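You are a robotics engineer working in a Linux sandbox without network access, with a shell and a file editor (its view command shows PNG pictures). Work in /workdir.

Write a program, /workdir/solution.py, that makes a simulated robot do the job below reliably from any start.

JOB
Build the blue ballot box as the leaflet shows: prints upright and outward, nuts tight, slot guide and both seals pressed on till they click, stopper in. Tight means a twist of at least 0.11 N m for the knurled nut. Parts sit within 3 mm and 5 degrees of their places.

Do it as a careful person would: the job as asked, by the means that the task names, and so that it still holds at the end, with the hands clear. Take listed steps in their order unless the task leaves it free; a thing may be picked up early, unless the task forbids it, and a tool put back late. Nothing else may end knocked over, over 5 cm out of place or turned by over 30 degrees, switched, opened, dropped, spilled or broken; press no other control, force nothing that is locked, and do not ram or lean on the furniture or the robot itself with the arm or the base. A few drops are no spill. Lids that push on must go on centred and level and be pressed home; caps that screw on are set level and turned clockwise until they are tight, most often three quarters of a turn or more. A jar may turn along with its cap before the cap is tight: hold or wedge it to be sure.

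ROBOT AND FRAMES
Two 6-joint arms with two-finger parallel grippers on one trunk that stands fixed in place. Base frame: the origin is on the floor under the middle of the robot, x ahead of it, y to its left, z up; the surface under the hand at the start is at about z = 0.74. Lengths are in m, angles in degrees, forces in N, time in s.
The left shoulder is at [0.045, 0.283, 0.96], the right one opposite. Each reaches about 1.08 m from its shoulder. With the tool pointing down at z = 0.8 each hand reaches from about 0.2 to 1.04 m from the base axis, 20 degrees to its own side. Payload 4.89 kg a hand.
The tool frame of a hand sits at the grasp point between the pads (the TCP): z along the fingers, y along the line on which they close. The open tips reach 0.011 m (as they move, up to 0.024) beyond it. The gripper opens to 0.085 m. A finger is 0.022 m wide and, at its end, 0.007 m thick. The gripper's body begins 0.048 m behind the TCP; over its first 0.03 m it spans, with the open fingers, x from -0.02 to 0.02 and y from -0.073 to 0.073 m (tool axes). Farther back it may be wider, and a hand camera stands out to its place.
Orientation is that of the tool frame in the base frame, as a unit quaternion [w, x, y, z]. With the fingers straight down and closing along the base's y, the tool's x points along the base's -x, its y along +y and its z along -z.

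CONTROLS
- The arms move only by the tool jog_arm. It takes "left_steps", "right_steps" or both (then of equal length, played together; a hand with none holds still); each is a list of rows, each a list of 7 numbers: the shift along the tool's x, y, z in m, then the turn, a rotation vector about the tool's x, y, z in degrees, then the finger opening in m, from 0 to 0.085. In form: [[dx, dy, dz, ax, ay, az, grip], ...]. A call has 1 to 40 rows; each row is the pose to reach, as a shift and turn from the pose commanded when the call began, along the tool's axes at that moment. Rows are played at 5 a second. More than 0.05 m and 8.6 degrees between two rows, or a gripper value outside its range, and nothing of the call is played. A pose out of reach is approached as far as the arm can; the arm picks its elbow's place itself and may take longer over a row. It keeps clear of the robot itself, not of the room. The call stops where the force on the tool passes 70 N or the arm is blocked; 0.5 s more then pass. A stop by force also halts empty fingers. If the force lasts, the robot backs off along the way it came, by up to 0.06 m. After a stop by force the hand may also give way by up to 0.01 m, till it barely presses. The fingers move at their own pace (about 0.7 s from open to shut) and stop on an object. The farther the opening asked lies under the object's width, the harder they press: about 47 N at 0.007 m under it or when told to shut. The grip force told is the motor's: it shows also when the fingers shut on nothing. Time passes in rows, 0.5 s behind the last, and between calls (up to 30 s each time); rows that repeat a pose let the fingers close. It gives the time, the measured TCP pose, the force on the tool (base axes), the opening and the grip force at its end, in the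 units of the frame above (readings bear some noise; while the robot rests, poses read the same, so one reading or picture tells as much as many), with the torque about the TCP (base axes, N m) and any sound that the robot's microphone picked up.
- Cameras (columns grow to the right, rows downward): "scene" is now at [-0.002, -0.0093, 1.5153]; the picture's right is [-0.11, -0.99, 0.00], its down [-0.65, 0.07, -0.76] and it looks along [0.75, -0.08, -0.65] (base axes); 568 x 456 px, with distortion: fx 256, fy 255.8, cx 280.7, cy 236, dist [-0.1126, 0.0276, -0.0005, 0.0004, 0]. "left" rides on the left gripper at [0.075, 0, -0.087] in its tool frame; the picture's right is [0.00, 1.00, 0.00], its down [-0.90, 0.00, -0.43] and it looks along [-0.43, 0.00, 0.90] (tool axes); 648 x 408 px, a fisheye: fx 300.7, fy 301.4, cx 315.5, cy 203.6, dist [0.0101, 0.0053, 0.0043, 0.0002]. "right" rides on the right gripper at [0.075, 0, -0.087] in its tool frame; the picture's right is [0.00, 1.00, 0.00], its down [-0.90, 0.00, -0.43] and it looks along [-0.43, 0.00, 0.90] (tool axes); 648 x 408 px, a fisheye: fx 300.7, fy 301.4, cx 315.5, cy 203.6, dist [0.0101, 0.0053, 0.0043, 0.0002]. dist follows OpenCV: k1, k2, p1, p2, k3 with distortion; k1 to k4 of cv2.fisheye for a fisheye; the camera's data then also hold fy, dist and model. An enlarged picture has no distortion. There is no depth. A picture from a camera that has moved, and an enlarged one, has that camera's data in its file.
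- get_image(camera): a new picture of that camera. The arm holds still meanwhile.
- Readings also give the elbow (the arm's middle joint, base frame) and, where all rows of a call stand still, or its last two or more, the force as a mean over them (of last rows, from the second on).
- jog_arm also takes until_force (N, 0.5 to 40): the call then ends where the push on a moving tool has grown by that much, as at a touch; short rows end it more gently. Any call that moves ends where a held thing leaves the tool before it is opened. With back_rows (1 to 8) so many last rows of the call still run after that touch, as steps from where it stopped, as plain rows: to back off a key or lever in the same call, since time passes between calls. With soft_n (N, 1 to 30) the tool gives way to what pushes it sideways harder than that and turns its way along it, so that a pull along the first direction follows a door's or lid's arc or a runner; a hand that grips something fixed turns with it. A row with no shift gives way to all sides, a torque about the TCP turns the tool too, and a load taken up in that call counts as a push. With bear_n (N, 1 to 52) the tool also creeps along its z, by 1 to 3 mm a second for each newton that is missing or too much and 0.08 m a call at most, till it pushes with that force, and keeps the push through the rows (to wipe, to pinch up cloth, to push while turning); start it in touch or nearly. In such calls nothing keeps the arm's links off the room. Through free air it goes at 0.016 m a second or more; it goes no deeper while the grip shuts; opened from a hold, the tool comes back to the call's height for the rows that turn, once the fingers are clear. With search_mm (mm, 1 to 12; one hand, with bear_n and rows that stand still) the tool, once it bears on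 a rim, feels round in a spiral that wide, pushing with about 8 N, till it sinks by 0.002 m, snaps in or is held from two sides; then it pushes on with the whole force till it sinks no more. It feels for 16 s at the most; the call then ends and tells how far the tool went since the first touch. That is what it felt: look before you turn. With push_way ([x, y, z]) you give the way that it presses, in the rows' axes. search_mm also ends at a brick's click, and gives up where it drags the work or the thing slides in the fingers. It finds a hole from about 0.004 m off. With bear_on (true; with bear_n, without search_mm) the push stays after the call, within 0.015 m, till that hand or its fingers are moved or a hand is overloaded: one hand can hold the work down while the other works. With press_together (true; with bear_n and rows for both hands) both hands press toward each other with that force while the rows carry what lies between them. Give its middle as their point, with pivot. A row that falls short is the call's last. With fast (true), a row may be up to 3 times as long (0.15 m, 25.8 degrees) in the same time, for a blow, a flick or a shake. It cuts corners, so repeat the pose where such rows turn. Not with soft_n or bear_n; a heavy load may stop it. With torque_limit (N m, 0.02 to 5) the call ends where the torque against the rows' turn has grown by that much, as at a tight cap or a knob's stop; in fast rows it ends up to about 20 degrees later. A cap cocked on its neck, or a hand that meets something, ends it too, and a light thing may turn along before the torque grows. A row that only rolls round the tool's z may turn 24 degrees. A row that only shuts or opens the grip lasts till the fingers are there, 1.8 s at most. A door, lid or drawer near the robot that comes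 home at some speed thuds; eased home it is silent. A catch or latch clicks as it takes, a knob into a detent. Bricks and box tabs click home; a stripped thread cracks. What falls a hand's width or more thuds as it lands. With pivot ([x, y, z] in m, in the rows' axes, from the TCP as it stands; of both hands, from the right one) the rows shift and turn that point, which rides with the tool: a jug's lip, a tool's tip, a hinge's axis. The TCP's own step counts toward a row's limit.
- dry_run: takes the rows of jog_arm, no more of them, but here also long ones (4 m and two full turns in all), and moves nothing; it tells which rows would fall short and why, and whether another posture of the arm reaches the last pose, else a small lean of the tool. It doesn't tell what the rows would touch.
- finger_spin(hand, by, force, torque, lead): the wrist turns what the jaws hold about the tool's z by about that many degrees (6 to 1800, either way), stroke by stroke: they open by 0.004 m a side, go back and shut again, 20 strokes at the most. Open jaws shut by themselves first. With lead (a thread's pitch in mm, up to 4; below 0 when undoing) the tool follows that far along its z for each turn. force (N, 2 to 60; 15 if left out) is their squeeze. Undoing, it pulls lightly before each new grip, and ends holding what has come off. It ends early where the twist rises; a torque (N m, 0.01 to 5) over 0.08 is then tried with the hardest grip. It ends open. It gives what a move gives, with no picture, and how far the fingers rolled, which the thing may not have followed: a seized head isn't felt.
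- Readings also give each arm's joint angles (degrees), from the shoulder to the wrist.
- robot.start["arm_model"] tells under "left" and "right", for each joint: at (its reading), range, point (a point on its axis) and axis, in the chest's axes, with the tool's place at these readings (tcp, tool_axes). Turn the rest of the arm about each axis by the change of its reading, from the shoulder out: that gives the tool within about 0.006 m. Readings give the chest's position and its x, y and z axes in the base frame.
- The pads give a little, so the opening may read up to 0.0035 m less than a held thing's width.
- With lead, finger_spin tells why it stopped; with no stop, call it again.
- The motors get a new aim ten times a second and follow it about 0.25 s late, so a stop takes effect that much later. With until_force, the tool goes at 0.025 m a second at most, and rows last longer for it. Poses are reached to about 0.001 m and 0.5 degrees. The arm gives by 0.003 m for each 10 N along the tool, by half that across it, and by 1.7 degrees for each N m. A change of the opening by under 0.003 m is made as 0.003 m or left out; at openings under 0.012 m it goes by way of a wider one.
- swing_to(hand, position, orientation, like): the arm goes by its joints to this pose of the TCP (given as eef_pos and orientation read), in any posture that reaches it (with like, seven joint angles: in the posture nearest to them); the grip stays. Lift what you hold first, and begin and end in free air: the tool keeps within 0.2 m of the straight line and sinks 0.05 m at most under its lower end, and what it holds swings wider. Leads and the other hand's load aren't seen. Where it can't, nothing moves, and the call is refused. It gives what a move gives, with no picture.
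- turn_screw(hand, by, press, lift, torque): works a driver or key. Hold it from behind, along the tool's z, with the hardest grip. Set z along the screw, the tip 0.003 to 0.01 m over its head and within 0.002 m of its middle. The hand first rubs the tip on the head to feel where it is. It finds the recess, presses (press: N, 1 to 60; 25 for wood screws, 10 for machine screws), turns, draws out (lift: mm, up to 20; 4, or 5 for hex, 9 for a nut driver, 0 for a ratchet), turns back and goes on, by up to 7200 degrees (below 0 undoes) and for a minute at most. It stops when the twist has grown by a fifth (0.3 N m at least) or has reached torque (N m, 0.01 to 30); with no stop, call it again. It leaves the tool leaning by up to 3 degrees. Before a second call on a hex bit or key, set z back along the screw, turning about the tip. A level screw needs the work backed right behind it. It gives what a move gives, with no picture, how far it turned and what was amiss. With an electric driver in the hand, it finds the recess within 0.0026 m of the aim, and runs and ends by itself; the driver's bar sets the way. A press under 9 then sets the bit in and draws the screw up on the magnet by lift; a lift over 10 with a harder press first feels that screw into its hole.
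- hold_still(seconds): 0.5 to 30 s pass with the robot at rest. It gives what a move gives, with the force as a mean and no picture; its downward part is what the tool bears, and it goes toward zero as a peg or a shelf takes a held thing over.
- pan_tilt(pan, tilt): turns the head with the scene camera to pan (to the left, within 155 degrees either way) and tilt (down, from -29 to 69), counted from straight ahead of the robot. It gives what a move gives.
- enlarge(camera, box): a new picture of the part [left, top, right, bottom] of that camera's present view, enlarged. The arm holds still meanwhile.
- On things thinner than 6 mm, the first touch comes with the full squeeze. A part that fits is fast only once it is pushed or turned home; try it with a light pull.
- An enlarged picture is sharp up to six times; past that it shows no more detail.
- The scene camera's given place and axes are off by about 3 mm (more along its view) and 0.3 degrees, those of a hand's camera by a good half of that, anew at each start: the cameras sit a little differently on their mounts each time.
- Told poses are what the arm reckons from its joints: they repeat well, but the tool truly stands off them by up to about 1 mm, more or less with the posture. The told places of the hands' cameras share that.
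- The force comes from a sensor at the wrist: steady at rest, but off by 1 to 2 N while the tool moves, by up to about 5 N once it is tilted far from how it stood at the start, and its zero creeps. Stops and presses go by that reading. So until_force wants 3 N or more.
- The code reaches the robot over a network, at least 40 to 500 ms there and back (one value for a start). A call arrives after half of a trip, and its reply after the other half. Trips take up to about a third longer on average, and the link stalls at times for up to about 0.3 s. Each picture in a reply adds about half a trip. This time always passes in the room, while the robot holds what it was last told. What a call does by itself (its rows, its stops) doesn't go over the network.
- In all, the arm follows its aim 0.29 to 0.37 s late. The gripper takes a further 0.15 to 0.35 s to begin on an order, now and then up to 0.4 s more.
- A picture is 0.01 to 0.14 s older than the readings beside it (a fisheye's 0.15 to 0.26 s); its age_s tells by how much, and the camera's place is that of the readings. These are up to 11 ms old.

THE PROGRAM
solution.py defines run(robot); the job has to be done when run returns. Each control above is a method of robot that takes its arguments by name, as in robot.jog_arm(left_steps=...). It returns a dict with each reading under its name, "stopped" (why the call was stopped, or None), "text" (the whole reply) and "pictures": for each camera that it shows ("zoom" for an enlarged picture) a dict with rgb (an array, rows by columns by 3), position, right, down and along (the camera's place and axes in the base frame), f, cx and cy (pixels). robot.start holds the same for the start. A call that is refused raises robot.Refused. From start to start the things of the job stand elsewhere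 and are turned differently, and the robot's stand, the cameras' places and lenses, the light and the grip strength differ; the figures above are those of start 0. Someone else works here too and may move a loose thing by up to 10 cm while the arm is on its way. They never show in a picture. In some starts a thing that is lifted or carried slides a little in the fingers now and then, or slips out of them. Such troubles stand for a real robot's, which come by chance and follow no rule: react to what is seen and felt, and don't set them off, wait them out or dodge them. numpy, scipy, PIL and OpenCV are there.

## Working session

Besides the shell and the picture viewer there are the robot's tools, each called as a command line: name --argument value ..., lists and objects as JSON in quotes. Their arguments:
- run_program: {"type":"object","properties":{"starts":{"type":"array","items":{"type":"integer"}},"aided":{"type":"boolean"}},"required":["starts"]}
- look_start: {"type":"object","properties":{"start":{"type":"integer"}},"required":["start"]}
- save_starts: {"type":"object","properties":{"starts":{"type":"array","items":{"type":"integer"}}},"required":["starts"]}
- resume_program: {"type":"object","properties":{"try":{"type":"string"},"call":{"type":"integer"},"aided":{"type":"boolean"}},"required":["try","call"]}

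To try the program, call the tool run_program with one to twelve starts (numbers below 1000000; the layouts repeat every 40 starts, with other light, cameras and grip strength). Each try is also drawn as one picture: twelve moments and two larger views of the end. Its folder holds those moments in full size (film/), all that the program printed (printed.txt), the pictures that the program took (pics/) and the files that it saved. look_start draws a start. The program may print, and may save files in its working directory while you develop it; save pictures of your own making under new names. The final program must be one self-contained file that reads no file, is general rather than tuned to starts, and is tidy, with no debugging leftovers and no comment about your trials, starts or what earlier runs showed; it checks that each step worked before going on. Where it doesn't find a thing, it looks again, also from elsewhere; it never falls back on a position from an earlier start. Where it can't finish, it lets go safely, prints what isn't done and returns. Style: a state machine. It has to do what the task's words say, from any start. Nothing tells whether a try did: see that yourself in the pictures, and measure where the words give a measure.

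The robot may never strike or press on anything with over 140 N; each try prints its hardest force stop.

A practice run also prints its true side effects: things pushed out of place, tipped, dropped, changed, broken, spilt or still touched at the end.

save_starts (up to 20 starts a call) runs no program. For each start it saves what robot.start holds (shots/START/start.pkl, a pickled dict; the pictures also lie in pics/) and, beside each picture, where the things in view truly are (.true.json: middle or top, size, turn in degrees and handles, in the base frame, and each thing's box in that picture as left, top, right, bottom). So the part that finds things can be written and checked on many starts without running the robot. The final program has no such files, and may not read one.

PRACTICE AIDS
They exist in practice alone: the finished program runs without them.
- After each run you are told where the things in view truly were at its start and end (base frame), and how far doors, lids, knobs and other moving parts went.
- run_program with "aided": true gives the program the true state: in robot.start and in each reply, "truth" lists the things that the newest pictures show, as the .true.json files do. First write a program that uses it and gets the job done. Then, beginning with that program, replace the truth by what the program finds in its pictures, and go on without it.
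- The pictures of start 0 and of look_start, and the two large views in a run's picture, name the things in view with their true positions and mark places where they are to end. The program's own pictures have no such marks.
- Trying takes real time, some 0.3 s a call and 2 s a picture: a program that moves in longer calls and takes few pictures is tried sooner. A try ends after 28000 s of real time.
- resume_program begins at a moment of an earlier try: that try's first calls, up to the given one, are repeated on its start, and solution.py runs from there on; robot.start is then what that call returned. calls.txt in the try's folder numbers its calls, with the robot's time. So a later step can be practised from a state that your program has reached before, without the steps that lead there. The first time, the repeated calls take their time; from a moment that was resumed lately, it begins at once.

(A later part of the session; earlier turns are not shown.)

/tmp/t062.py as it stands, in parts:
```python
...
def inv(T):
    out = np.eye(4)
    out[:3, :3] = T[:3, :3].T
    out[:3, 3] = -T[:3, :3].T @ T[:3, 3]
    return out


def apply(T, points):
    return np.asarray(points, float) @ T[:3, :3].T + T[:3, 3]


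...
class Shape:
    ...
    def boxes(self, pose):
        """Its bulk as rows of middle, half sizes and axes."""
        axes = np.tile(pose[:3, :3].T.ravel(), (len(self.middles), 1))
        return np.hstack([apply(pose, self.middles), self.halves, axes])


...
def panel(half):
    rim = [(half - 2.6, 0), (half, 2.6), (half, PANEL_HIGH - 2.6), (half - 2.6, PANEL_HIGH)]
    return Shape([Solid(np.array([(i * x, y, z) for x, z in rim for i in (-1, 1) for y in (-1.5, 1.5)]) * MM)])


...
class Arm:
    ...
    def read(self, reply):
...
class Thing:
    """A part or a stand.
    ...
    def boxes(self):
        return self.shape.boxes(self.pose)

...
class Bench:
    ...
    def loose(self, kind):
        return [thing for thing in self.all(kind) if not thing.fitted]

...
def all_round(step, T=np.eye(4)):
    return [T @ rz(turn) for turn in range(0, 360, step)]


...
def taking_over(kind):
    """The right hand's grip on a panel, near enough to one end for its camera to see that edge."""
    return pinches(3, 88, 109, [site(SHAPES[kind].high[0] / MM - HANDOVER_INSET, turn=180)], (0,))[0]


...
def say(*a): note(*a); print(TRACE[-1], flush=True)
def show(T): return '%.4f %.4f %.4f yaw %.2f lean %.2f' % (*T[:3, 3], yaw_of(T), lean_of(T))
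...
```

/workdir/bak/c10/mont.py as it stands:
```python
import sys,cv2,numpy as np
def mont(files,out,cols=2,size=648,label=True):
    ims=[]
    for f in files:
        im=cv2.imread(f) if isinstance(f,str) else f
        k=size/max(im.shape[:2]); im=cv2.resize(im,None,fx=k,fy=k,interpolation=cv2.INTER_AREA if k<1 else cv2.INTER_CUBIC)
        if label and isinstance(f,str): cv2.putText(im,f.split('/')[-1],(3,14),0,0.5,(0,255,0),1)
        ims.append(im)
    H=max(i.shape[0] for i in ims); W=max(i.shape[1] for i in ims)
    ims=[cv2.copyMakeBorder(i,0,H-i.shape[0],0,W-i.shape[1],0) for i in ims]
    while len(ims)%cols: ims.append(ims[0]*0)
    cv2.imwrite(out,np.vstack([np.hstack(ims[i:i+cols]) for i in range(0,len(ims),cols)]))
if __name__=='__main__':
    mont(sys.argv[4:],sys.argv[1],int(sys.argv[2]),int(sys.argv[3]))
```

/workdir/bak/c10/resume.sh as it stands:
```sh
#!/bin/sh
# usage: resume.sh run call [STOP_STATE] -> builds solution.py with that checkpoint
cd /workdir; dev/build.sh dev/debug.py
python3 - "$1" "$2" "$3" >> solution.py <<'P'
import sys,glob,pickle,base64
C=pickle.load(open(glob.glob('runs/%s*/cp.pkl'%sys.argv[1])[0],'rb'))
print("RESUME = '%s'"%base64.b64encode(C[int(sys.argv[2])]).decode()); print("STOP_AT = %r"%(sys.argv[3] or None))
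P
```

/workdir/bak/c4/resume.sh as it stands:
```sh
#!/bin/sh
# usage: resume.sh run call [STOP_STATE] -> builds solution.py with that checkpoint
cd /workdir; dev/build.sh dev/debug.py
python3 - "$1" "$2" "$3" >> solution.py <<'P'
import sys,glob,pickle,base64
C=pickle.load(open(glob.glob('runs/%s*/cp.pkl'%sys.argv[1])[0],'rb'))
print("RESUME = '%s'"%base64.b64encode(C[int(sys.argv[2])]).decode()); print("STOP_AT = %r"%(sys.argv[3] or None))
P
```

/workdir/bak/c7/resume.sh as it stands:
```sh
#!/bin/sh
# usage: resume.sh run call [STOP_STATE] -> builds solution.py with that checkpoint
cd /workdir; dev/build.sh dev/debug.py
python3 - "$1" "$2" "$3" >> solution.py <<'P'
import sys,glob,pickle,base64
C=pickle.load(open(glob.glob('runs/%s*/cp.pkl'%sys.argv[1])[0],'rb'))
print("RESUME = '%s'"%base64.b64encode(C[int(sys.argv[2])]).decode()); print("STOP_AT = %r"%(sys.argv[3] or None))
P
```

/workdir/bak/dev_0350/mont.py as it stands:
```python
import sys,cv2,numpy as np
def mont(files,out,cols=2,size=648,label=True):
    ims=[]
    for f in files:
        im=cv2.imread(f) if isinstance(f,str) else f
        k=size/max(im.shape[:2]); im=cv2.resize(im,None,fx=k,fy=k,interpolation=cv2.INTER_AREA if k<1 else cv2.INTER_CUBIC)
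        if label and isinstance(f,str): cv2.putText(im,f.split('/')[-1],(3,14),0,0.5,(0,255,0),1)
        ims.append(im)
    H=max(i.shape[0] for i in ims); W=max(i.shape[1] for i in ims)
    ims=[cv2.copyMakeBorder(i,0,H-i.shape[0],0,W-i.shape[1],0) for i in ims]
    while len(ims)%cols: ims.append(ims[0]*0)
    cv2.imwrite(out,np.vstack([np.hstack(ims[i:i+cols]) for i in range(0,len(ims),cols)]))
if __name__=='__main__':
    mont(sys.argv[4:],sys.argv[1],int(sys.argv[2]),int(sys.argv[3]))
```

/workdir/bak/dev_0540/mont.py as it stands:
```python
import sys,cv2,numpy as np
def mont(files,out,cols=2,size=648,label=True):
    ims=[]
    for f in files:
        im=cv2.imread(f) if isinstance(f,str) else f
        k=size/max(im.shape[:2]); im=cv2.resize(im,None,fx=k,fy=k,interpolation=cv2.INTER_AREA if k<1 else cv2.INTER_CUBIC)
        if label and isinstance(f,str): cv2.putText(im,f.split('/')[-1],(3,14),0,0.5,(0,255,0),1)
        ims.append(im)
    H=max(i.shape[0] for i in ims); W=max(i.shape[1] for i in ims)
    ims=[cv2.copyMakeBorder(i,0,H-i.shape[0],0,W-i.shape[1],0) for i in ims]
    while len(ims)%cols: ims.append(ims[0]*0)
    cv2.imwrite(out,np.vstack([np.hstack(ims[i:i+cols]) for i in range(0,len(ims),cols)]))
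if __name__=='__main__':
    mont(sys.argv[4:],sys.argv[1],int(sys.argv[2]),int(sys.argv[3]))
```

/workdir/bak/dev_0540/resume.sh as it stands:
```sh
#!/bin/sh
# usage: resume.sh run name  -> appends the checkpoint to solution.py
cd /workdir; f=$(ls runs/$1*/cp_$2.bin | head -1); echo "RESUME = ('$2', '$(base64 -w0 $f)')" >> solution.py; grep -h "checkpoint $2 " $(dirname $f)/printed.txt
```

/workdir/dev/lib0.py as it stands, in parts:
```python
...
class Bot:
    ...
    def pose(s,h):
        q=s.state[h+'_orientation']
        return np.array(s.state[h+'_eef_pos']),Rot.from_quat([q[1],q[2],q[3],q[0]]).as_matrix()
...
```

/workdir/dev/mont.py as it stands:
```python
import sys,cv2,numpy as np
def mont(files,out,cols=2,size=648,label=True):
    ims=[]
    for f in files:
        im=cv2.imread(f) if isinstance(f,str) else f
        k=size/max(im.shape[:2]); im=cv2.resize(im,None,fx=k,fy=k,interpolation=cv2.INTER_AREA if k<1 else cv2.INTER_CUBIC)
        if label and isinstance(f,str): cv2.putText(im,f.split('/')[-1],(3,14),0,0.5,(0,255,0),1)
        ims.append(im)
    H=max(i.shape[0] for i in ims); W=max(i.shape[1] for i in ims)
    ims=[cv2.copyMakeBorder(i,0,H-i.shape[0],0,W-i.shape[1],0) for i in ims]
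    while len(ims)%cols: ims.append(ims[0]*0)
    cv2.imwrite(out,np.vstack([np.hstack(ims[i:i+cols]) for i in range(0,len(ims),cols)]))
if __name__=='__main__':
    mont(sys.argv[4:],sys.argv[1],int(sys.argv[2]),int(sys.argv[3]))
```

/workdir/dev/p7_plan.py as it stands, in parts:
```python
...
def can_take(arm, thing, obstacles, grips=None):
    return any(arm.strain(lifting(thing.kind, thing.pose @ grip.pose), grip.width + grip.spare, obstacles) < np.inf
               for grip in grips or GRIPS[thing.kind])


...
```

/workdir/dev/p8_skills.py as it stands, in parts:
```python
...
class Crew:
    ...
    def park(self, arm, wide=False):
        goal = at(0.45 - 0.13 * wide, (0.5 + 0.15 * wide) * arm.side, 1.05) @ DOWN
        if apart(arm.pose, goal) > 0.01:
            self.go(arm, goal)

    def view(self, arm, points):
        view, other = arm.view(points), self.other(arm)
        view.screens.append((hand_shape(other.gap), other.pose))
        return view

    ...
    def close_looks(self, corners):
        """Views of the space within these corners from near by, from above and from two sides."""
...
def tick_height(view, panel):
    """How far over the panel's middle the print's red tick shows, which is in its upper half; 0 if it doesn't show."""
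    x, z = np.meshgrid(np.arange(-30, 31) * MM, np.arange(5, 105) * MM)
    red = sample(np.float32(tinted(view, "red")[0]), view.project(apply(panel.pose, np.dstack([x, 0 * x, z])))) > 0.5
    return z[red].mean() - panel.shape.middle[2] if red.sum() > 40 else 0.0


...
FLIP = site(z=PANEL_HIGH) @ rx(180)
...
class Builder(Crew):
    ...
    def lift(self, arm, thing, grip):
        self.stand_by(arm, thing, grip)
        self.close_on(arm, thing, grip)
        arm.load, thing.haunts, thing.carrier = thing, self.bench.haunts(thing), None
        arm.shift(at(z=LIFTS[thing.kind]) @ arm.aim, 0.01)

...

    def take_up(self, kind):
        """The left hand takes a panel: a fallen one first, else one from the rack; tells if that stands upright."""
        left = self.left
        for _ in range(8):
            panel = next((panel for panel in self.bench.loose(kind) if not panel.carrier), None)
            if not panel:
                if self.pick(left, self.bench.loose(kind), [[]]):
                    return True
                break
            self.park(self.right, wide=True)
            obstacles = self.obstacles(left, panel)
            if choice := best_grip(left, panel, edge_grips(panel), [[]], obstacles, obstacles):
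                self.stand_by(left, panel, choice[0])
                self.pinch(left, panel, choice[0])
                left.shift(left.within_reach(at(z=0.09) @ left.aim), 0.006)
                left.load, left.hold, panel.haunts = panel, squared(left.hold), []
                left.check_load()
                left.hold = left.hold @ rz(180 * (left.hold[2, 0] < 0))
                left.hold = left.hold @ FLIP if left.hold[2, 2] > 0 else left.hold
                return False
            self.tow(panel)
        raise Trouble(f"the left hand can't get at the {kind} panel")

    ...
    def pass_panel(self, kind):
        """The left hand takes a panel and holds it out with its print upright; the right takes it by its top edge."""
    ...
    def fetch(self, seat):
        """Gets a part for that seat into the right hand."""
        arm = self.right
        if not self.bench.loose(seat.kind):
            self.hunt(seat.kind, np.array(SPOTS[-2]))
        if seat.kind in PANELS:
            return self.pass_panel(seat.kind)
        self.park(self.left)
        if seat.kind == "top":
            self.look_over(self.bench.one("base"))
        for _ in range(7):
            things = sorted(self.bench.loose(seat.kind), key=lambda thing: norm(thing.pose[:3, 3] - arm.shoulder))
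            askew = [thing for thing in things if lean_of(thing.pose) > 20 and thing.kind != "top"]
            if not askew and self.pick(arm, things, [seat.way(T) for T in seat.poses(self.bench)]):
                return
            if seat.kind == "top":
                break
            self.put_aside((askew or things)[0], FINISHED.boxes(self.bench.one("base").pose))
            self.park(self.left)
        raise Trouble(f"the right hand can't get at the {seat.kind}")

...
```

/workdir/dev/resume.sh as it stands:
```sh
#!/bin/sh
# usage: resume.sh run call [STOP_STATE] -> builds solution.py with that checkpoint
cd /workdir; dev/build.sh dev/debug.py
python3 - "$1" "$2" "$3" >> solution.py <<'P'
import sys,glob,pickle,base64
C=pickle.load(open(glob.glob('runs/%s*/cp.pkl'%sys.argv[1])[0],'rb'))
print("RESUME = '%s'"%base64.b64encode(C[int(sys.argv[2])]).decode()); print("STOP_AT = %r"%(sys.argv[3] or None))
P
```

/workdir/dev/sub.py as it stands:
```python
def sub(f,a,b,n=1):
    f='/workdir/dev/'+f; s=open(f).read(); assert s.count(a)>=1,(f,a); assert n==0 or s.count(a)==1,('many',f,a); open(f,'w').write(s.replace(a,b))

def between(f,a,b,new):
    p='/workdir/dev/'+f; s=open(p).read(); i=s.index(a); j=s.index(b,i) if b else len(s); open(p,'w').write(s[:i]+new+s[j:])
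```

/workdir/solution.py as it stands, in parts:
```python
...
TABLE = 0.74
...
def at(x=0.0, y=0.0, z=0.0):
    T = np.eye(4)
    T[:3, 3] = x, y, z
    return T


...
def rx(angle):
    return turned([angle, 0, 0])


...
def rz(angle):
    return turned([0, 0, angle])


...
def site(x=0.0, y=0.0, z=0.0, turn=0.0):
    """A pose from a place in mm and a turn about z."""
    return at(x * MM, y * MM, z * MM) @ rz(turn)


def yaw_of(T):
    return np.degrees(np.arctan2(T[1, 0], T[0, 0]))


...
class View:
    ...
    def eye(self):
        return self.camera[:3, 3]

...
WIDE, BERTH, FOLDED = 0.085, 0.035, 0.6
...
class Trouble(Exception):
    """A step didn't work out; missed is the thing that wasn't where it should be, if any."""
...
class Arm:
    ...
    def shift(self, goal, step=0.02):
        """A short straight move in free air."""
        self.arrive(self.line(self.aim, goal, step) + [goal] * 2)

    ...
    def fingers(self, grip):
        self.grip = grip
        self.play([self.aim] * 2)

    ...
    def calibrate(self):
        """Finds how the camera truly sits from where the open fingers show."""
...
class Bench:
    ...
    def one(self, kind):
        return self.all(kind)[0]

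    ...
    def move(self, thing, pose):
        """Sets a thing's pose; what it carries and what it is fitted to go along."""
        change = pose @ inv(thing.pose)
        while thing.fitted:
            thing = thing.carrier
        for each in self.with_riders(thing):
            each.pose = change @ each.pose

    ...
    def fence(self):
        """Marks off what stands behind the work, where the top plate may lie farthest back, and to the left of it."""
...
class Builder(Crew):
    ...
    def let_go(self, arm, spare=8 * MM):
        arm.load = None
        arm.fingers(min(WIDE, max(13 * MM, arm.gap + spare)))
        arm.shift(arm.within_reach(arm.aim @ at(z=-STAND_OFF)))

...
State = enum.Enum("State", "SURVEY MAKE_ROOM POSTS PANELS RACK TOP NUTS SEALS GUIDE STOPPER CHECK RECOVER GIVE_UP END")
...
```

View /tmp/ends.png

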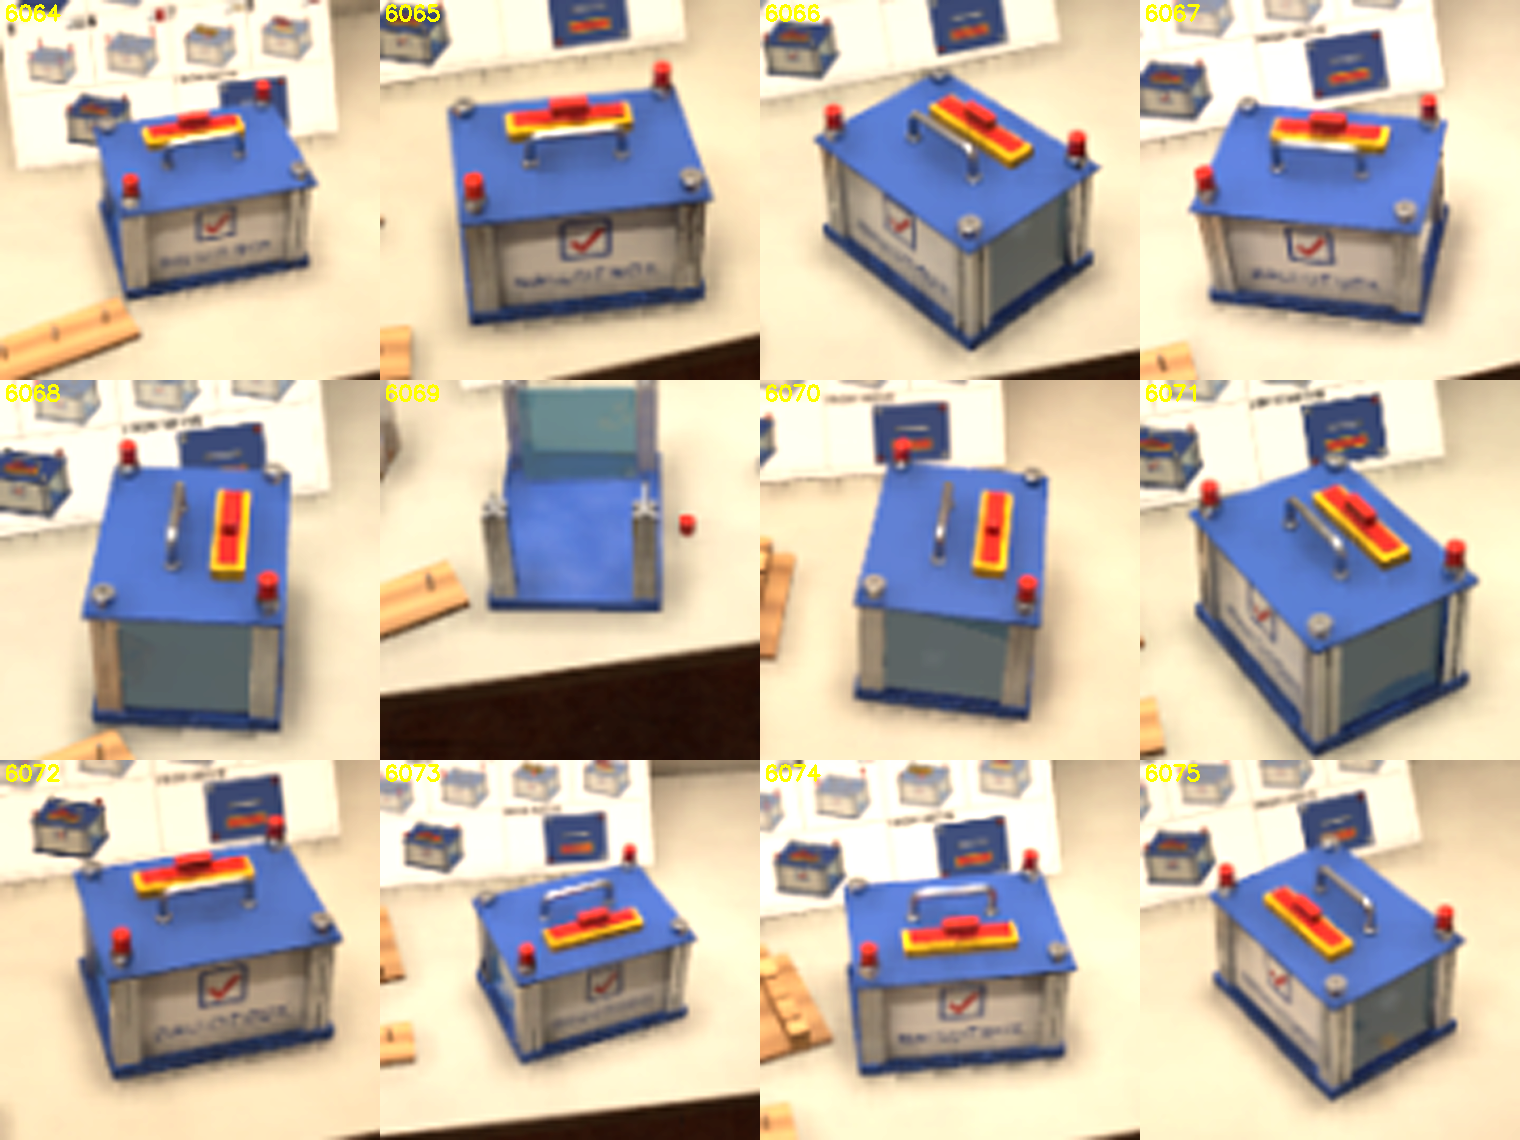

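View /tmp/m.png

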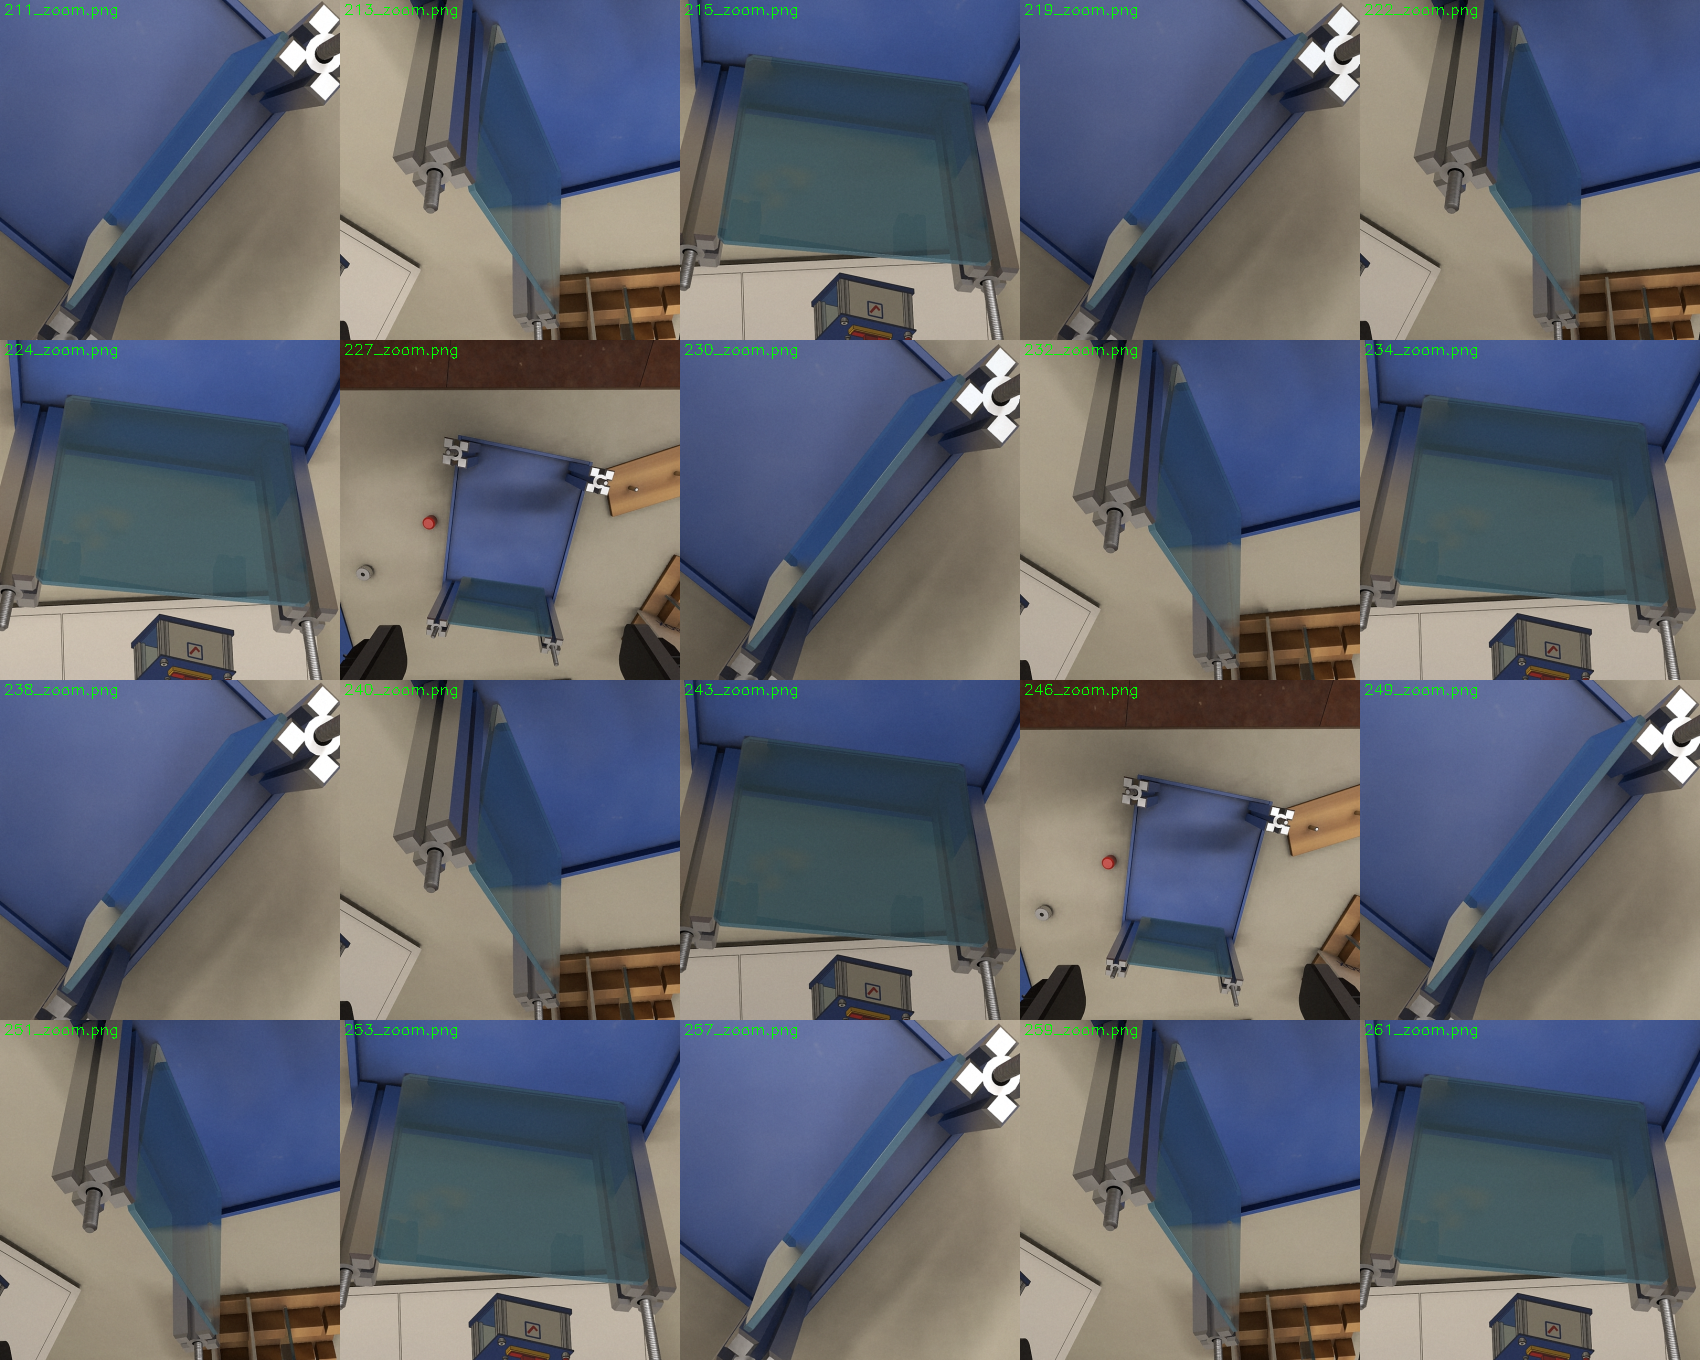

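```bash
cd /workdir && sed -n '1,322p' dev/p6_bench.py
```

```text
# ---------------------------------------------------------------- the things on the table

COUNTS = {"base": 1, "top": 1, "rack": 1, "post": 4, "guide": 1, "stopper": 1, "stand": 1, "seal": 2, "nut": 4}
SUPPORTS = ("base", "top", "holder", "rack")
WORK_DEPTH, BARE_DEPTH = 0.47, 0.39
ASKEW = 7
NOTHING = np.zeros((0, 15))
BACKDROP = Shape([block((0, 300), (0, 1800), (50, 300))])
CLUTTER = Shape([block((175, 500), (0, 500), (0, 68)), block((0, 175), (150, 500), (0, 68))])
SIDE_WALL = Shape([block((0, 1500), (-1200, -925), (0, 2000))]).boxes(np.eye(4))


class Thing:
    """A part or a stand.

    While it is carried, source is where it was taken from, and haunts lists the poses and carriers it could fall back to.
    origin is the pose from which the robot has slid it, in its own frame.
    """

    def __init__(self, kind, pose, carrier=None):
        self.kind, self.shape, self.pose, self.carrier = kind, SHAPES[kind], pose, carrier
        self.haunts, self.fitted = [], False
        self.width, self.source, self.origin = 0.0, pose, np.eye(4)

    def boxes(self):
        return self.shape.boxes(self.pose)

    def spread(self, scale=1.0):
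        """How far a fit may take it from where it is thought to be."""
        if self.kind in PANELS and self.carrier:
            return RESTING * [0.5 * scale, 0.5 * scale, 1, 2, 1, 0.5 * scale]
        if lean_of(self.pose) > ASKEW or self.kind in PANELS:
            return spread_of(self.kind, self.pose, 2 * scale, 0.7, 2 * scale, 1.5)
        if self.kind == "stopper" and not self.fitted:
            return RESTING * [scale, scale, 3, 6, 12, scale]
        if self.kind in ROUND:
            return RESTING * [scale, scale, scale if self.fitted else 1, 1, 1, 0.01]
        return RESTING * [scale, scale, 1, 1, 1, scale]


def joined(things):
    """These things as one shape, in the frame of the first."""
    if len(things) == 1:
        return things[0].shape
    parts = [thing.shape.moved(inv(things[0].pose) @ thing.pose) for thing in things]
    return Shape([solid for part in parts for solid in part.solids], [line for part in parts for line in part.lines])


class Bench:
    """What is known of the table and the things on it."""

    def __init__(self):
        self.things = []
        self.edge, self.left_end = MAP_CORNER[0], np.inf
        self.behind = self.beside = NOTHING

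    def all(self, kind):
        return [thing for thing in self.things if thing.kind == kind]

    def one(self, kind):
        return self.all(kind)[0]

    def loose(self, kind):
        return [thing for thing in self.all(kind) if not thing.fitted]

    def add(self, kind, pose, carrier=None):
        self.things.append(Thing(kind, pose, carrier))
        return self.things[-1]

    def with_riders(self, thing):
        """The thing and all that it carries."""
        return [thing] + [each for rider in self.things if rider.carrier is thing for each in self.with_riders(rider)]

    def with_posts(self, thing):
        return [thing] + [post for post in self.all("post") if post.fitted and post.carrier is thing]

    def move(self, thing, pose):
        """Sets a thing's pose; what it carries and what it is fitted to go along."""
        change = pose @ inv(thing.pose)
        while thing.fitted:
            thing = thing.carrier
        for each in self.with_riders(thing):
            each.pose = change @ each.pose

    def boxes(self, *without):
        fences = [SIDE_WALL, self.behind, self.beside]
        return np.vstack(fences + [thing.boxes() for thing in self.things if thing not in without])

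    def fence(self):
        """Marks off what stands behind the work, where the top plate may lie farthest back, and to the left of it."""
        back = self.edge + WORK_DEPTH
        for top in self.loose("top"):
            x, y, _ = apply(top.pose, TOP.corners).max(0) + 0.04
            self.behind = np.vstack([BACKDROP.boxes(at(back, y, TABLE)), BACKDROP.boxes(at(max(back, x), -0.9, TABLE))])
        for rack in self.all("rack"):
            self.left_end = rack.pose[1, 3] + 0.17
            self.beside = CLUTTER.boxes(at(self.edge, self.left_end, TABLE))

    def within(self, kind, depth, spots):
        """Which spots lie within that depth of the table; for a nut, also short of the print on the left."""
        x, y = np.transpose(spots)
        return (x > self.edge - 0.01) & (x < self.edge + depth) & ((y < self.left_end) | (kind != "nut"))

    def screens(self, *without):
        return [(thing.shape, thing.pose) for thing in self.things if thing not in without]

    def ground(self, kind, spots):
        """The points over these spots on which such a thing could have landed."""
        spots = spots[self.within(kind, WORK_DEPTH if kind == "top" else BARE_DEPTH, spots)]
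        points = np.column_stack([spots, np.full(len(spots), TABLE)])
        for thing in self.things:
            if thing.kind in SUPPORTS:
                slab = thing.boxes()[0]
                over = (np.abs((points - slab[:3]) @ slab[6:12].reshape(2, 3).T) < slab[3:5]).all(1)
                points[over, 2] = np.maximum(points[over, 2], slab[2] + slab[5])
        return points

    def find_fallen(self, kind, views, hints=(), mirages=()):
        """The pose of a thing that isn't known yet and the evidence for it; mirages are poses that have proved wrong."""
        slabs, bodies, tint = [], [(SHAPES[kind], pose) for pose in mirages], TINT_OF.get(kind)
        for thing in self.things:
            solids = thing.shape.solids
            if thing.kind in SUPPORTS and not tint:
                slabs.append((Shape(solids[:1], thing.shape.lines), thing.pose))
            if not tint or TINT_OF.get(thing.kind) == tint:
                bodies.append((Shape(solids[thing.kind in SUPPORTS:]), thing.pose))
        back = self.edge + BARE_DEPTH if kind in PANELS else np.inf
        masks = [view.unexplained(slabs, bodies, 0.0 if tint else self.edge, back) for view in views]
        if tint:
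            masks = [mask & (cv2.blur(np.float32(tinted(view, tint)[0]), (9, 9)) > 0.1) for view, mask in zip(views, masks)]
        return fallen(kind, [view.only(mask) for view, mask in zip(views, masks)], self.ground, hints)

    def haunts(self, thing):
        """Where a thing that is lifted could fall back to: its place, or any free one of the same stand."""
        stand = thing.carrier
        if thing.kind in PANELS and stand:
            sites = [slot @ site(x) for slot in RACK_SLOTS for x in range(-36, 37, 12)]
        elif thing.kind == "post" and stand:
            sites = [site(x, 0, 10) for x in PEGS]
        else:
            return [(thing.pose, stand)]
        others = self.boxes(thing, stand)
        poses = [at(*(stand.pose @ T - thing.pose)[:3, 3]) @ thing.pose for T in sites]
        return [(pose, stand) for pose in poses if clearance(thing.shape.boxes(pose), others) > 0]

    def root(self, thing):
        return self.root(thing.carrier) if thing.carrier else thing

    def find_moved(self, root, view):
        """Looks for a carrier with all that it carries within 12 cm of its place; tells if it is elsewhere."""
        family = self.with_riders(root)
        shape, spread, screens = joined(family), RESTING * [5, 5, 1, 1, 1, 8], self.screens(*family)
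        shifts = [(x, y) for x in range(-120, 121, 40) for y in range(-120, 121, 40) if np.hypot(x, y) < 130]
        pose, share = max((locate([view], shape, site(x, y) @ root.pose, spread, screens, 1) for x, y in shifts),
                          key=lambda fit: fit[1])
        moved = share > 0.45 and (apart(pose, root.pose) > 4 * MM or angle_between(pose, root.pose) > 3)
        if moved:
            self.move(root, pose)
        return moved

    def missing(self):
        return [kind for kind, count in COUNTS.items() if len(self.all(kind)) < count]

    def survey(self, views):
        """Finds in these views what isn't known yet."""
        if not self.things:
            self.edge = table_edge(views)
        for kind in self.missing():
            for pose, share in find(kind, views, self.screens(), self.edge):
                taken = kind != "stand" and any(apart(pose, thing.pose) < 0.018 for thing in self.things)
                sure = share > (0.42 if kind in ("nut", "rack", "guide", "stopper") else 0.52)
                if sure and not taken and self.within(kind, WORK_DEPTH, pose[:2, 3]) and kind in self.missing():
                    self.add(kind, levelled(pose, TABLE) if kind in ("base", "top", "rack") else pose)
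            self.fence()
        for stopper in self.loose("stopper"):
            seated = any(apart(stand.pose, stopper.pose) < 0.012 for stand in self.all("stand"))
            if lean_of(stopper.pose) < 2:
                stopper.pose = levelled(stopper.pose, TABLE + 7 * MM * seated)
        if self.all("rack") and not self.all("window"):
            for slot, kind in zip(RACK_SLOTS, RACK_PANELS):
                pose = self.one("rack").pose @ slot
                self.add(kind, pose @ rz(180 * (pose[1, 0] > 0)), self.one("rack"))
        if len(self.loose("post")) == 4 and not self.all("holder"):
            feet = np.array([post.pose[:3, 3] for post in self.all("post")])
            way = np.linalg.svd(feet - feet.mean(0))[2][0]
            guess = at(*feet.mean(0)[:2], TABLE) @ rz(np.degrees(np.arctan2(way[1], way[0])))
            holder = self.add("holder", best_fit(views, HOLDER, [(guess, RESTING * [2, 2, 1, 1, 1, 1])], self.screens())[0])
            for post in self.all("post"):
                post.carrier = holder


# ---------------------------------------------------------------- grips and seats

STAND_OFF = 0.07
SPARE, SCANT = 14 * MM, 6 * MM
Grip = collections.namedtuple("Grip", "pose width cost spare", defaults=[SPARE])
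HANDOVER_INSET = 55
EITHER_WAY = (0, 10, -10, 20, -20, 30, -30, 40)


def pinches(width, low, high, sites, tilts=(0, 10, 20, 30, 40), cost=0.0):
    """Grips across y at these sites of a part, with the pads covering the heights low to high (mm); the first tilt is best."""
    grips = []
    for tilt in tilts:
        slope, aside = np.radians(abs(tilt)), 0.15 * tilt
        inset = ((high - low) / 2 - (10 - abs(aside)) * np.sin(slope)) / np.cos(slope)
        tool = site(z=(high + low) / 2) @ pointing(0, tilt) @ site(-aside, 0, inset) @ at(z=-finger_tip(width * MM))
        grips += [Grip(T @ tool, width * MM, cost + abs(tilt - tilts[0]) / 30) for T in sites]
    return grips


def all_round(step, T=np.eye(4)):
    return [T @ rz(turn) for turn in range(0, 360, step)]


RIM_SITES = [T for turn, y in ((0, 78.7), (90, 103.7), (180, 78.7), (270, 103.7)) for x in (-30, 0, 30)
             for T in all_round(180, rz(turn) @ site(x, y))]
GRIPS = {
    "base": pinches(3.9, FLOOR + 1.25, RIM, RIM_SITES, (0, -5, 5, -10, 10)),
    "rack": pinches(20, 12, 29, [T for x in (-40, 40) for T in all_round(180, site(x, -58, 0, 90))], (0, 15, 30)),
    "holder": pinches(60, 2.5, 10, [T for x in (-98, -56, 0, 56, 98) for T in all_round(180, site(x))], (0,)),
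    "post": pinches(22, 84, 110, all_round(90)),
    "window": pinches(3, 88, 109, [site(14 - 58)], (40, 50)),
    "printed": pinches(3, 88, 109, [site(14 - 83)], (40, 50, 30, 20)),
    "top": [grip for roll in (0, 12, -12, 24, -24)
            for grip in pinches(9, -15, 15, all_round(180, site(0, 14, 35) @ rx(roll)), (0, 10, 20, 30), abs(roll) / 20)],
    "nut": pinches(19.5, 3.5, 14, all_round(15), EITHER_WAY),
    "seal": pinches(16, 3.5, 15, all_round(15), EITHER_WAY),
    "guide": pinches(28, 9, 19, all_round(180), EITHER_WAY),
    "stopper": pinches(11.6, 14.5, 28, all_round(180), EITHER_WAY),
}
LIFTS = {"base": 0, "rack": 0, "holder": 0, "post": 0.045, "window": 0.035, "printed": 0.035, "top": 0.03,
         "nut": 0.025, "seal": 0.025, "guide": 0.025, "stopper": 0.03}


CROSSWISE = {"post": [(axis, 22, (0, 0, z)) for axis in (0, 1) for z in range(11, 100, 11)],
             "nut": [(1, 19.5, (0, 0, 9)), (2, 14, (0, 0, 7))], "seal": [(1, 16, (0, 0, 8)), (2, 17.1, (0, 0, 8.5))],
             "guide": [(axis, width, (x, 0, z)) for axis, width, z in ((1, 28, 13), (2, 19, 9.5)) for x in (-35, 0, 35)],
             "stopper": [(0, 33.6, (0, 0, 21)), (0, 33.6, (0, 0, 24.5)), (1, 11.6, (0, 0, 21))]}
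HALFWAY = {"post": [ry(90), ry(-90), rx(90), rx(-90)], "stopper": [rx(102), rx(-102)]}


def turning_grips(thing, attitude, spin):
    """Grips that stay level and off the ground both as the thing lies and in that attitude; spin turns a round one."""
    ups = np.array([(thing.pose @ rz(spin))[2, :3], attitude[2, :3]])
    grounds = (thing.shape.points @ ups.T).min(0) + [1.4 * MM, 1.4 * MM if lean_of(attitude) < 1 else -2.6 * MM]
    if thing.kind == "stopper":
        ups, grounds = np.vstack([ups, UP]), np.append(grounds, 14.2 * MM)
    grips, shallowest = [], (-6 if thing.kind == "post" else -2.5) * MM
    for (axis, width, spot), way in itertools.product(CROSSWISE[thing.kind], (1, -1)):
        across = way * np.eye(3)[axis]
        if np.abs(ups @ across).max() > 0.45:
            continue
        flat, frame = unit(np.cross(ups[0], across)), site(*spot)
        frame[:3, :3] = np.stack([flat, across, np.cross(flat, across)], 1)
        for lean, aside in itertools.product(range(-60, 61, 15), (0, -3, 3, -6, 6)):
            T = frame @ ry(lean) @ site(aside)
            steep = -ups @ T[:3, 2]
            tips = apply(T, rectangle(11, width / 2 + 13.5, 0))
            deepest = min(7 * MM, ((tips @ ups.T - grounds) / np.maximum(steep, 0.01)).min())
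            for inset, spare in ((deepest, SPARE), (deepest, SCANT), (shallowest, SCANT)):
                if steep.min() > 0.3 and deepest > shallowest:
                    cost = 1.5 - inset / (5 * MM) + abs(aside) / 10 + 3 * ((1 - steep) ** 2).sum() + (spare == SCANT)
                    grips.append(Grip(rz(spin) @ T @ at(z=inset - finger_tip(width * MM)), width * MM, cost, spare))
    return grips


def corner_grips(x, y):
    """Grips on the box, low on the outer edges of its post at that corner."""
    return pinches(22, 25, 45, [site(x, y, 0, turn) @ site(-23) for turn in (180 * (x > 0), -90 * np.sign(y))], (40, 30))


def rough_grips(thing):
    """Grips from above across a part however it lies; it may turn in them."""
    grips, points = [], apply(thing.pose, thing.shape.points)
    for T in all_round(15, levelled(thing.pose, points[:, 2].min())):
        low, high = np.percentile(apply(inv(T), points) / MM, (0, 100), 0)
        (x, y, _), width = (low + high) / 2, high[1] - low[1]
        if width * MM < 1.2 * np.median(thing.shape.high - thing.shape.low):
            for aside in (0, -6, 6):
                grips += pinches(width, 2.5, high[2], [inv(thing.pose) @ T @ site(x + aside, y)], EITHER_WAY, abs(aside) / 4)
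    return grips + [grip._replace(cost=grip.cost + 1, spare=SCANT) for grip in grips]


def edge_grips(panel):
    """Grips on a fallen panel's ends and corners; a hand that is steeper than the panel hooks one finger under it."""
    half, grips = panel.shape.high[0] / MM, []
    sites = [site(-half, 0, z) @ ry(90) for z in np.linspace(12, PANEL_HIGH - 12, 5)]
    sites += [site(4 - half, 0, z) @ ry(slant) for z, slant in ((4, 45), (PANEL_HIGH - 4, 135))]
    for end, place, hook, depth in itertools.product(all_round(180), sites, range(-60, 61, 15), (18, 11)):
        slope = np.radians(abs(hook))
        T = end @ place @ site(z=depth / 2) @ rx(hook) @ site(z=depth / 2 * np.cos(slope)) @ at(z=-finger_tip(3 * MM))
        if lean_of(panel.pose @ T @ DOWN) < 66:
            cost = (hook / 25) ** 2 + (18 - depth) / 5
            grips += [Grip(each, 3 * MM, cost, (depth * np.sin(slope) + 7) * MM) for each in all_round(180, T)]
    return grips


def squared(hold):
    """A panel's pose in the fingers once they have pressed it into their own plane."""
    tips = at(z=finger_tip(3 * MM))
    hold = tips @ rx(-np.degrees(np.arctan(hold[2, 1] / hold[1, 1]))) @ inv(tips) @ hold
    return at(y=-hold[1, 3]) @ hold


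def taking_over(kind):
    """The right hand's grip on a panel, near enough to one end for its camera to see that edge."""
    return pinches(3, 88, 109, [site(SHAPES[kind].high[0] / MM - HANDOVER_INSET, turn=180)], (0,))[0]


def approach(T):
    """The poses that a hand passes when it comes to T along its fingers."""
    return [T @ at(z=-d) for d in (0, 0.02, 0.045, STAND_OFF)]


def lifting(kind, T):
    """The poses that a hand passes when it grips such a part at T and lifts it."""
    return approach(T) + [at(z=LIFTS[kind]) @ T]
```

```bash
cd /workdir/runs/063_start6069/pics; python3 /workdir/dev/mont.py /tmp/m.png 4 330 171_zoom.png 175_zoom.png 182_zoom.png 184_zoom.png 196_zoom.png 198_zoom.png 200_zoom.png 202_zoom.png; cat /workdir/dev/layouts.py; ls /workdir/runs | grep -E "start(29|69|109|149|[0-9]0?29|[0-9]069|1029|2029|3029|4029|5029)$"
```

```text
exec(open('/workdir/dev/tools.py').read())
KINDS={'ballot box base':'base','ballot box top plate':'top','corner post':'post','knurled nut':'nut','printed panel':'printed','red seal':'seal','slot guide':'guide','slot stopper':'stopper','window panel':'window'}
def start_of(s): return pickle.load(open(f'/workdir/shots/{s%40}/start.pkl','rb'))
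def bench_of(s):
    b=Bench(); b.edge=0.58; T=things(s)
    for t in sorted(T,key=lambda t:t['centre'][0]):
        k=KINDS[t['name']]; P=at(t['centre'][0],t['centre'][1],t['foot_top_z'][0])@rz(t['yaw'])
        if k=='stopper' and t['tilt']>45: P=at(*t['centre'][:2],TABLE+0.009)@rz(t['yaw'])@rx(90)@at(z=-0.014)
        if k=='stopper' and 0.745<t['foot_top_z'][0]: b.add(k,P,b.add('stand',at(z=-0.007)@P))
        else: b.add(k,P)
    pans=b.all('window')+b.all('printed'); c=np.mean([p.pose[:3,3] for p in pans],0)
    rack=b.add('rack',at(c[0],c[1],TABLE)@rz(yaw_of(pans[0].pose)))
    for p,sl in zip(pans,RACK_SLOTS): p.carrier=rack; p.pose=rack.pose@sl
    f=np.array([p.pose[:3,3] for p in b.all('post')]); w=np.linalg.svd(f-f.mean(0))[2][0]
    h=b.add('holder',at(*f.mean(0)[:2],TABLE)@rz(np.degrees(np.arctan2(w[1],w[0]))))
    for p in b.all('post'): p.carrier=h
    return b
023_start69
034_start2029
042_start4029
063_start6069
```

View /tmp/m.png

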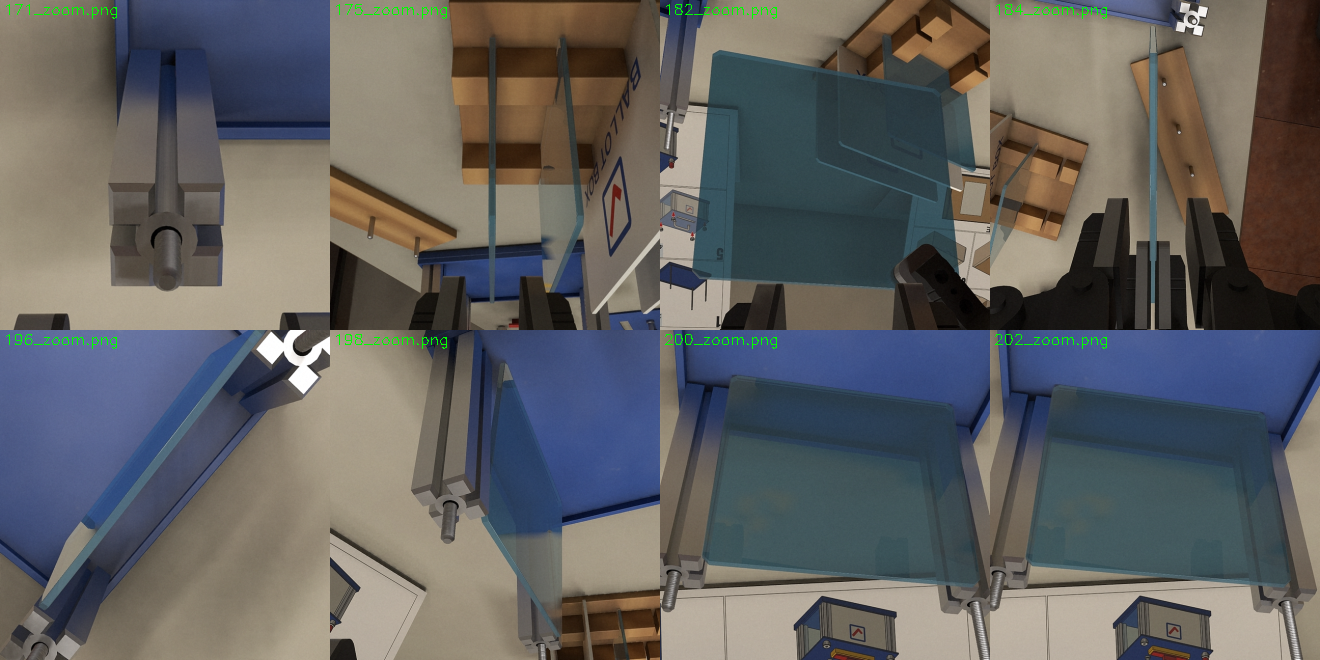

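```bash
cd /workdir && export OMP_NUM_THREADS=1 && cat > /tmp/ed.py <<'E'
exec(open('/workdir/dev/sub.py').read())
sub('p8_skills.py', '''    def take_up(self, kind):
''', '''    def take_standing(self, panel):
        """The right hand takes a fallen panel by its top edge, if it has landed on its foot; tells if it did."""
        if panel.carrier or self.left.load or abs(panel.pose[2, 2]) < 0.6:
            return False
        grip, poses = taking_over(panel.kind), all_round(180, panel.pose if panel.pose[2, 2] > 0 else panel.pose @ FLIP)
        twins = [Thing(panel.kind, pose) for pose in poses]
        twins = [twin for twin in twins if can_take(self.right, twin, self.bench.boxes(panel), [grip])]
        if twins and panel.kind == "printed":
            views = self.close_looks(apply(panel.pose, panel.shape.corners))
            twins = [twin for twin in twins for view in views if tick_height(view, twin) > 0 > apply(inv(twin.pose), view.eye)[1]]
        if twins:
            panel.pose = twins[0].pose
            self.park(self.left)
            self.lift(self.right, panel, grip)
        return bool(twins)

    def take_up(self, kind):
''')
sub('p8_skills.py', '''            return self.pass_panel(seat.kind)
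''', '''            return any(map(self.take_standing, self.bench.loose(seat.kind))) or self.pass_panel(seat.kind)
''')
E
python3 /tmp/ed.py; grep -n "== PANELS" runs/042_start4029/trace.txt | head -2; grep -n "slide" runs/042_start4029/trace.txt | head; sed -n 153,163p runs/063_start6069/calls.txt; cat runs/063_start6069/pics/000_right.json; grep -n "def in_slot" -A16 dev/p4_find.py
```

```text
80: 121  279.3 == PANELS wall 520 cpu 65
103: 160  364.5 == PANELS wall 637 cpu 75
36:  37   87.3   slide base [-120.  -24.    0.] [  0.   0. -15.]
41:  47  111.3   slide -> [ 3.6 -0.1  0. ] [ 0.   0.  -0.6]
97: 150  342.1   slide rack [0. 0. 0.] [ 0.  0. 20.]
102: 160  364.5   slide -> [ 0.3 -2.4  0. ] [ 0.   0.  -0.7]
153 405.1 s jog_arm
154 407.3 s jog_arm
155 409.9 s jog_arm
156 412.3 s jog_arm
157 416.5 s jog_arm
158 418.2 s jog_arm
159 420.4 s jog_arm
160 425.4 s jog_arm
161 425.7 s enlarge
162 430.4 s jog_arm
163 430.7 s enlarge
{"position": [0.4542, -0.3362, 1.0809], "right": [0.0004, 1.0, 0.0007], "down": [0.9017, -0.0006, 0.4322], "along": [0.4322, 0.0004, -0.9017], "f": 300.7, "cx": 315.5, "cy": 203.6, "fy": 301.4, "dist": [0.0101, 0.0053, 0.0043, 0.0002], "model": "fisheye", "age_s": 0.234}217:def in_slot(kind, views, slots, screens):
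218-    """The pose of a panel that stands about as in one of these poses, or hangs aslant in such a slot's mouth; or None."""
219-    snug, loose = [4 * MM, 0.8 * MM, 0.5 * MM, 2.0, 0.2, 0.8], [4 * MM, MM, 3 * MM, 4.0, 1.0, 1.5]
220-    for change, spread, enough in [(rx(0), snug, 0.58)] + [(site(z=19) @ rx(lean), loose, 0.68) for lean in (22, -22)]:
221-        fits = [locate(views[k:] + views[:k], SHAPES[kind], pose @ change, spread, screens, 1)
222-                for pose in slots for k in range(len(views))]
223-        pose, share = max(fits, key=lambda fit: fit[1], default=(None, 0.0))
224-        if share > enough:
225-            return pose
226-    return None
227-
228-
229-def fallen(kind, views, ground, hints):
230-    """The pose of such a thing, however it lies, and the evidence for it; hints are poses to try besides."""
231-    shape = SHAPES[kind]
232-
233-    def weighed(pose, spread, reach, weight):
```

```bash
cd /workdir && dev/resume.sh 042_start4029 121 TOP && cat >> solution.py <<'E'
_restore = restore
def restore(job, blob, spy):
    _restore(job, blob, spy)
    b = job.builder; bench = job.bench; seat = next(s for s in job.seats if s.kind == 'window' and not s.done)
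    for a in (b.right, b.left): a.read(spy.r.start); a.aim = a.pose; a.grip = WIDE; a.barred = []; a.trust = 0.0; a.mount_error = np.eye(4); a.fingers(WIDE); a.calibrate()
    bench.fence()
    base = bench.one('base'); say('base was', show(base.pose)); bench.move(base, at(0.757, -0.089, TABLE) @ rz(yaw_of(base.pose)))
    g = bench.one('guide'); g.pose = at(0.908, -0.64, TABLE) @ rz(-23)
    panel = bench.loose('window')[0]; panel.carrier = None
    panel.pose = at(z=seat.hover) @ seat.poses(bench)[0]; panel.haunts = [(seat.poses(bench)[0], None)]
    job.state, job.interrupted, job.trouble, job.setbacks = State.RECOVER, State.PANELS, Trouble('lost', panel), 1
    once = [1]; _insert = b.insert
    def insert(arm, seat, pose):
        if seat.kind == 'printed' and once:
            once.pop(); T = pose @ site(0, 34, 0) @ rx(9)
            arm.shift(at(z=0.15) @ pose @ inv(arm.hold)); arm.shift(at(z=0.15) @ T @ inv(arm.hold)); arm.shift(at(z=0.003) @ T @ inv(arm.hold), 0.008)
            lost = arm.load; b.let_go(arm); raise Trouble('test drop', lost)
        return _insert(arm, seat, pose)
    b.insert = insert
E
```

```text
(no output)
```

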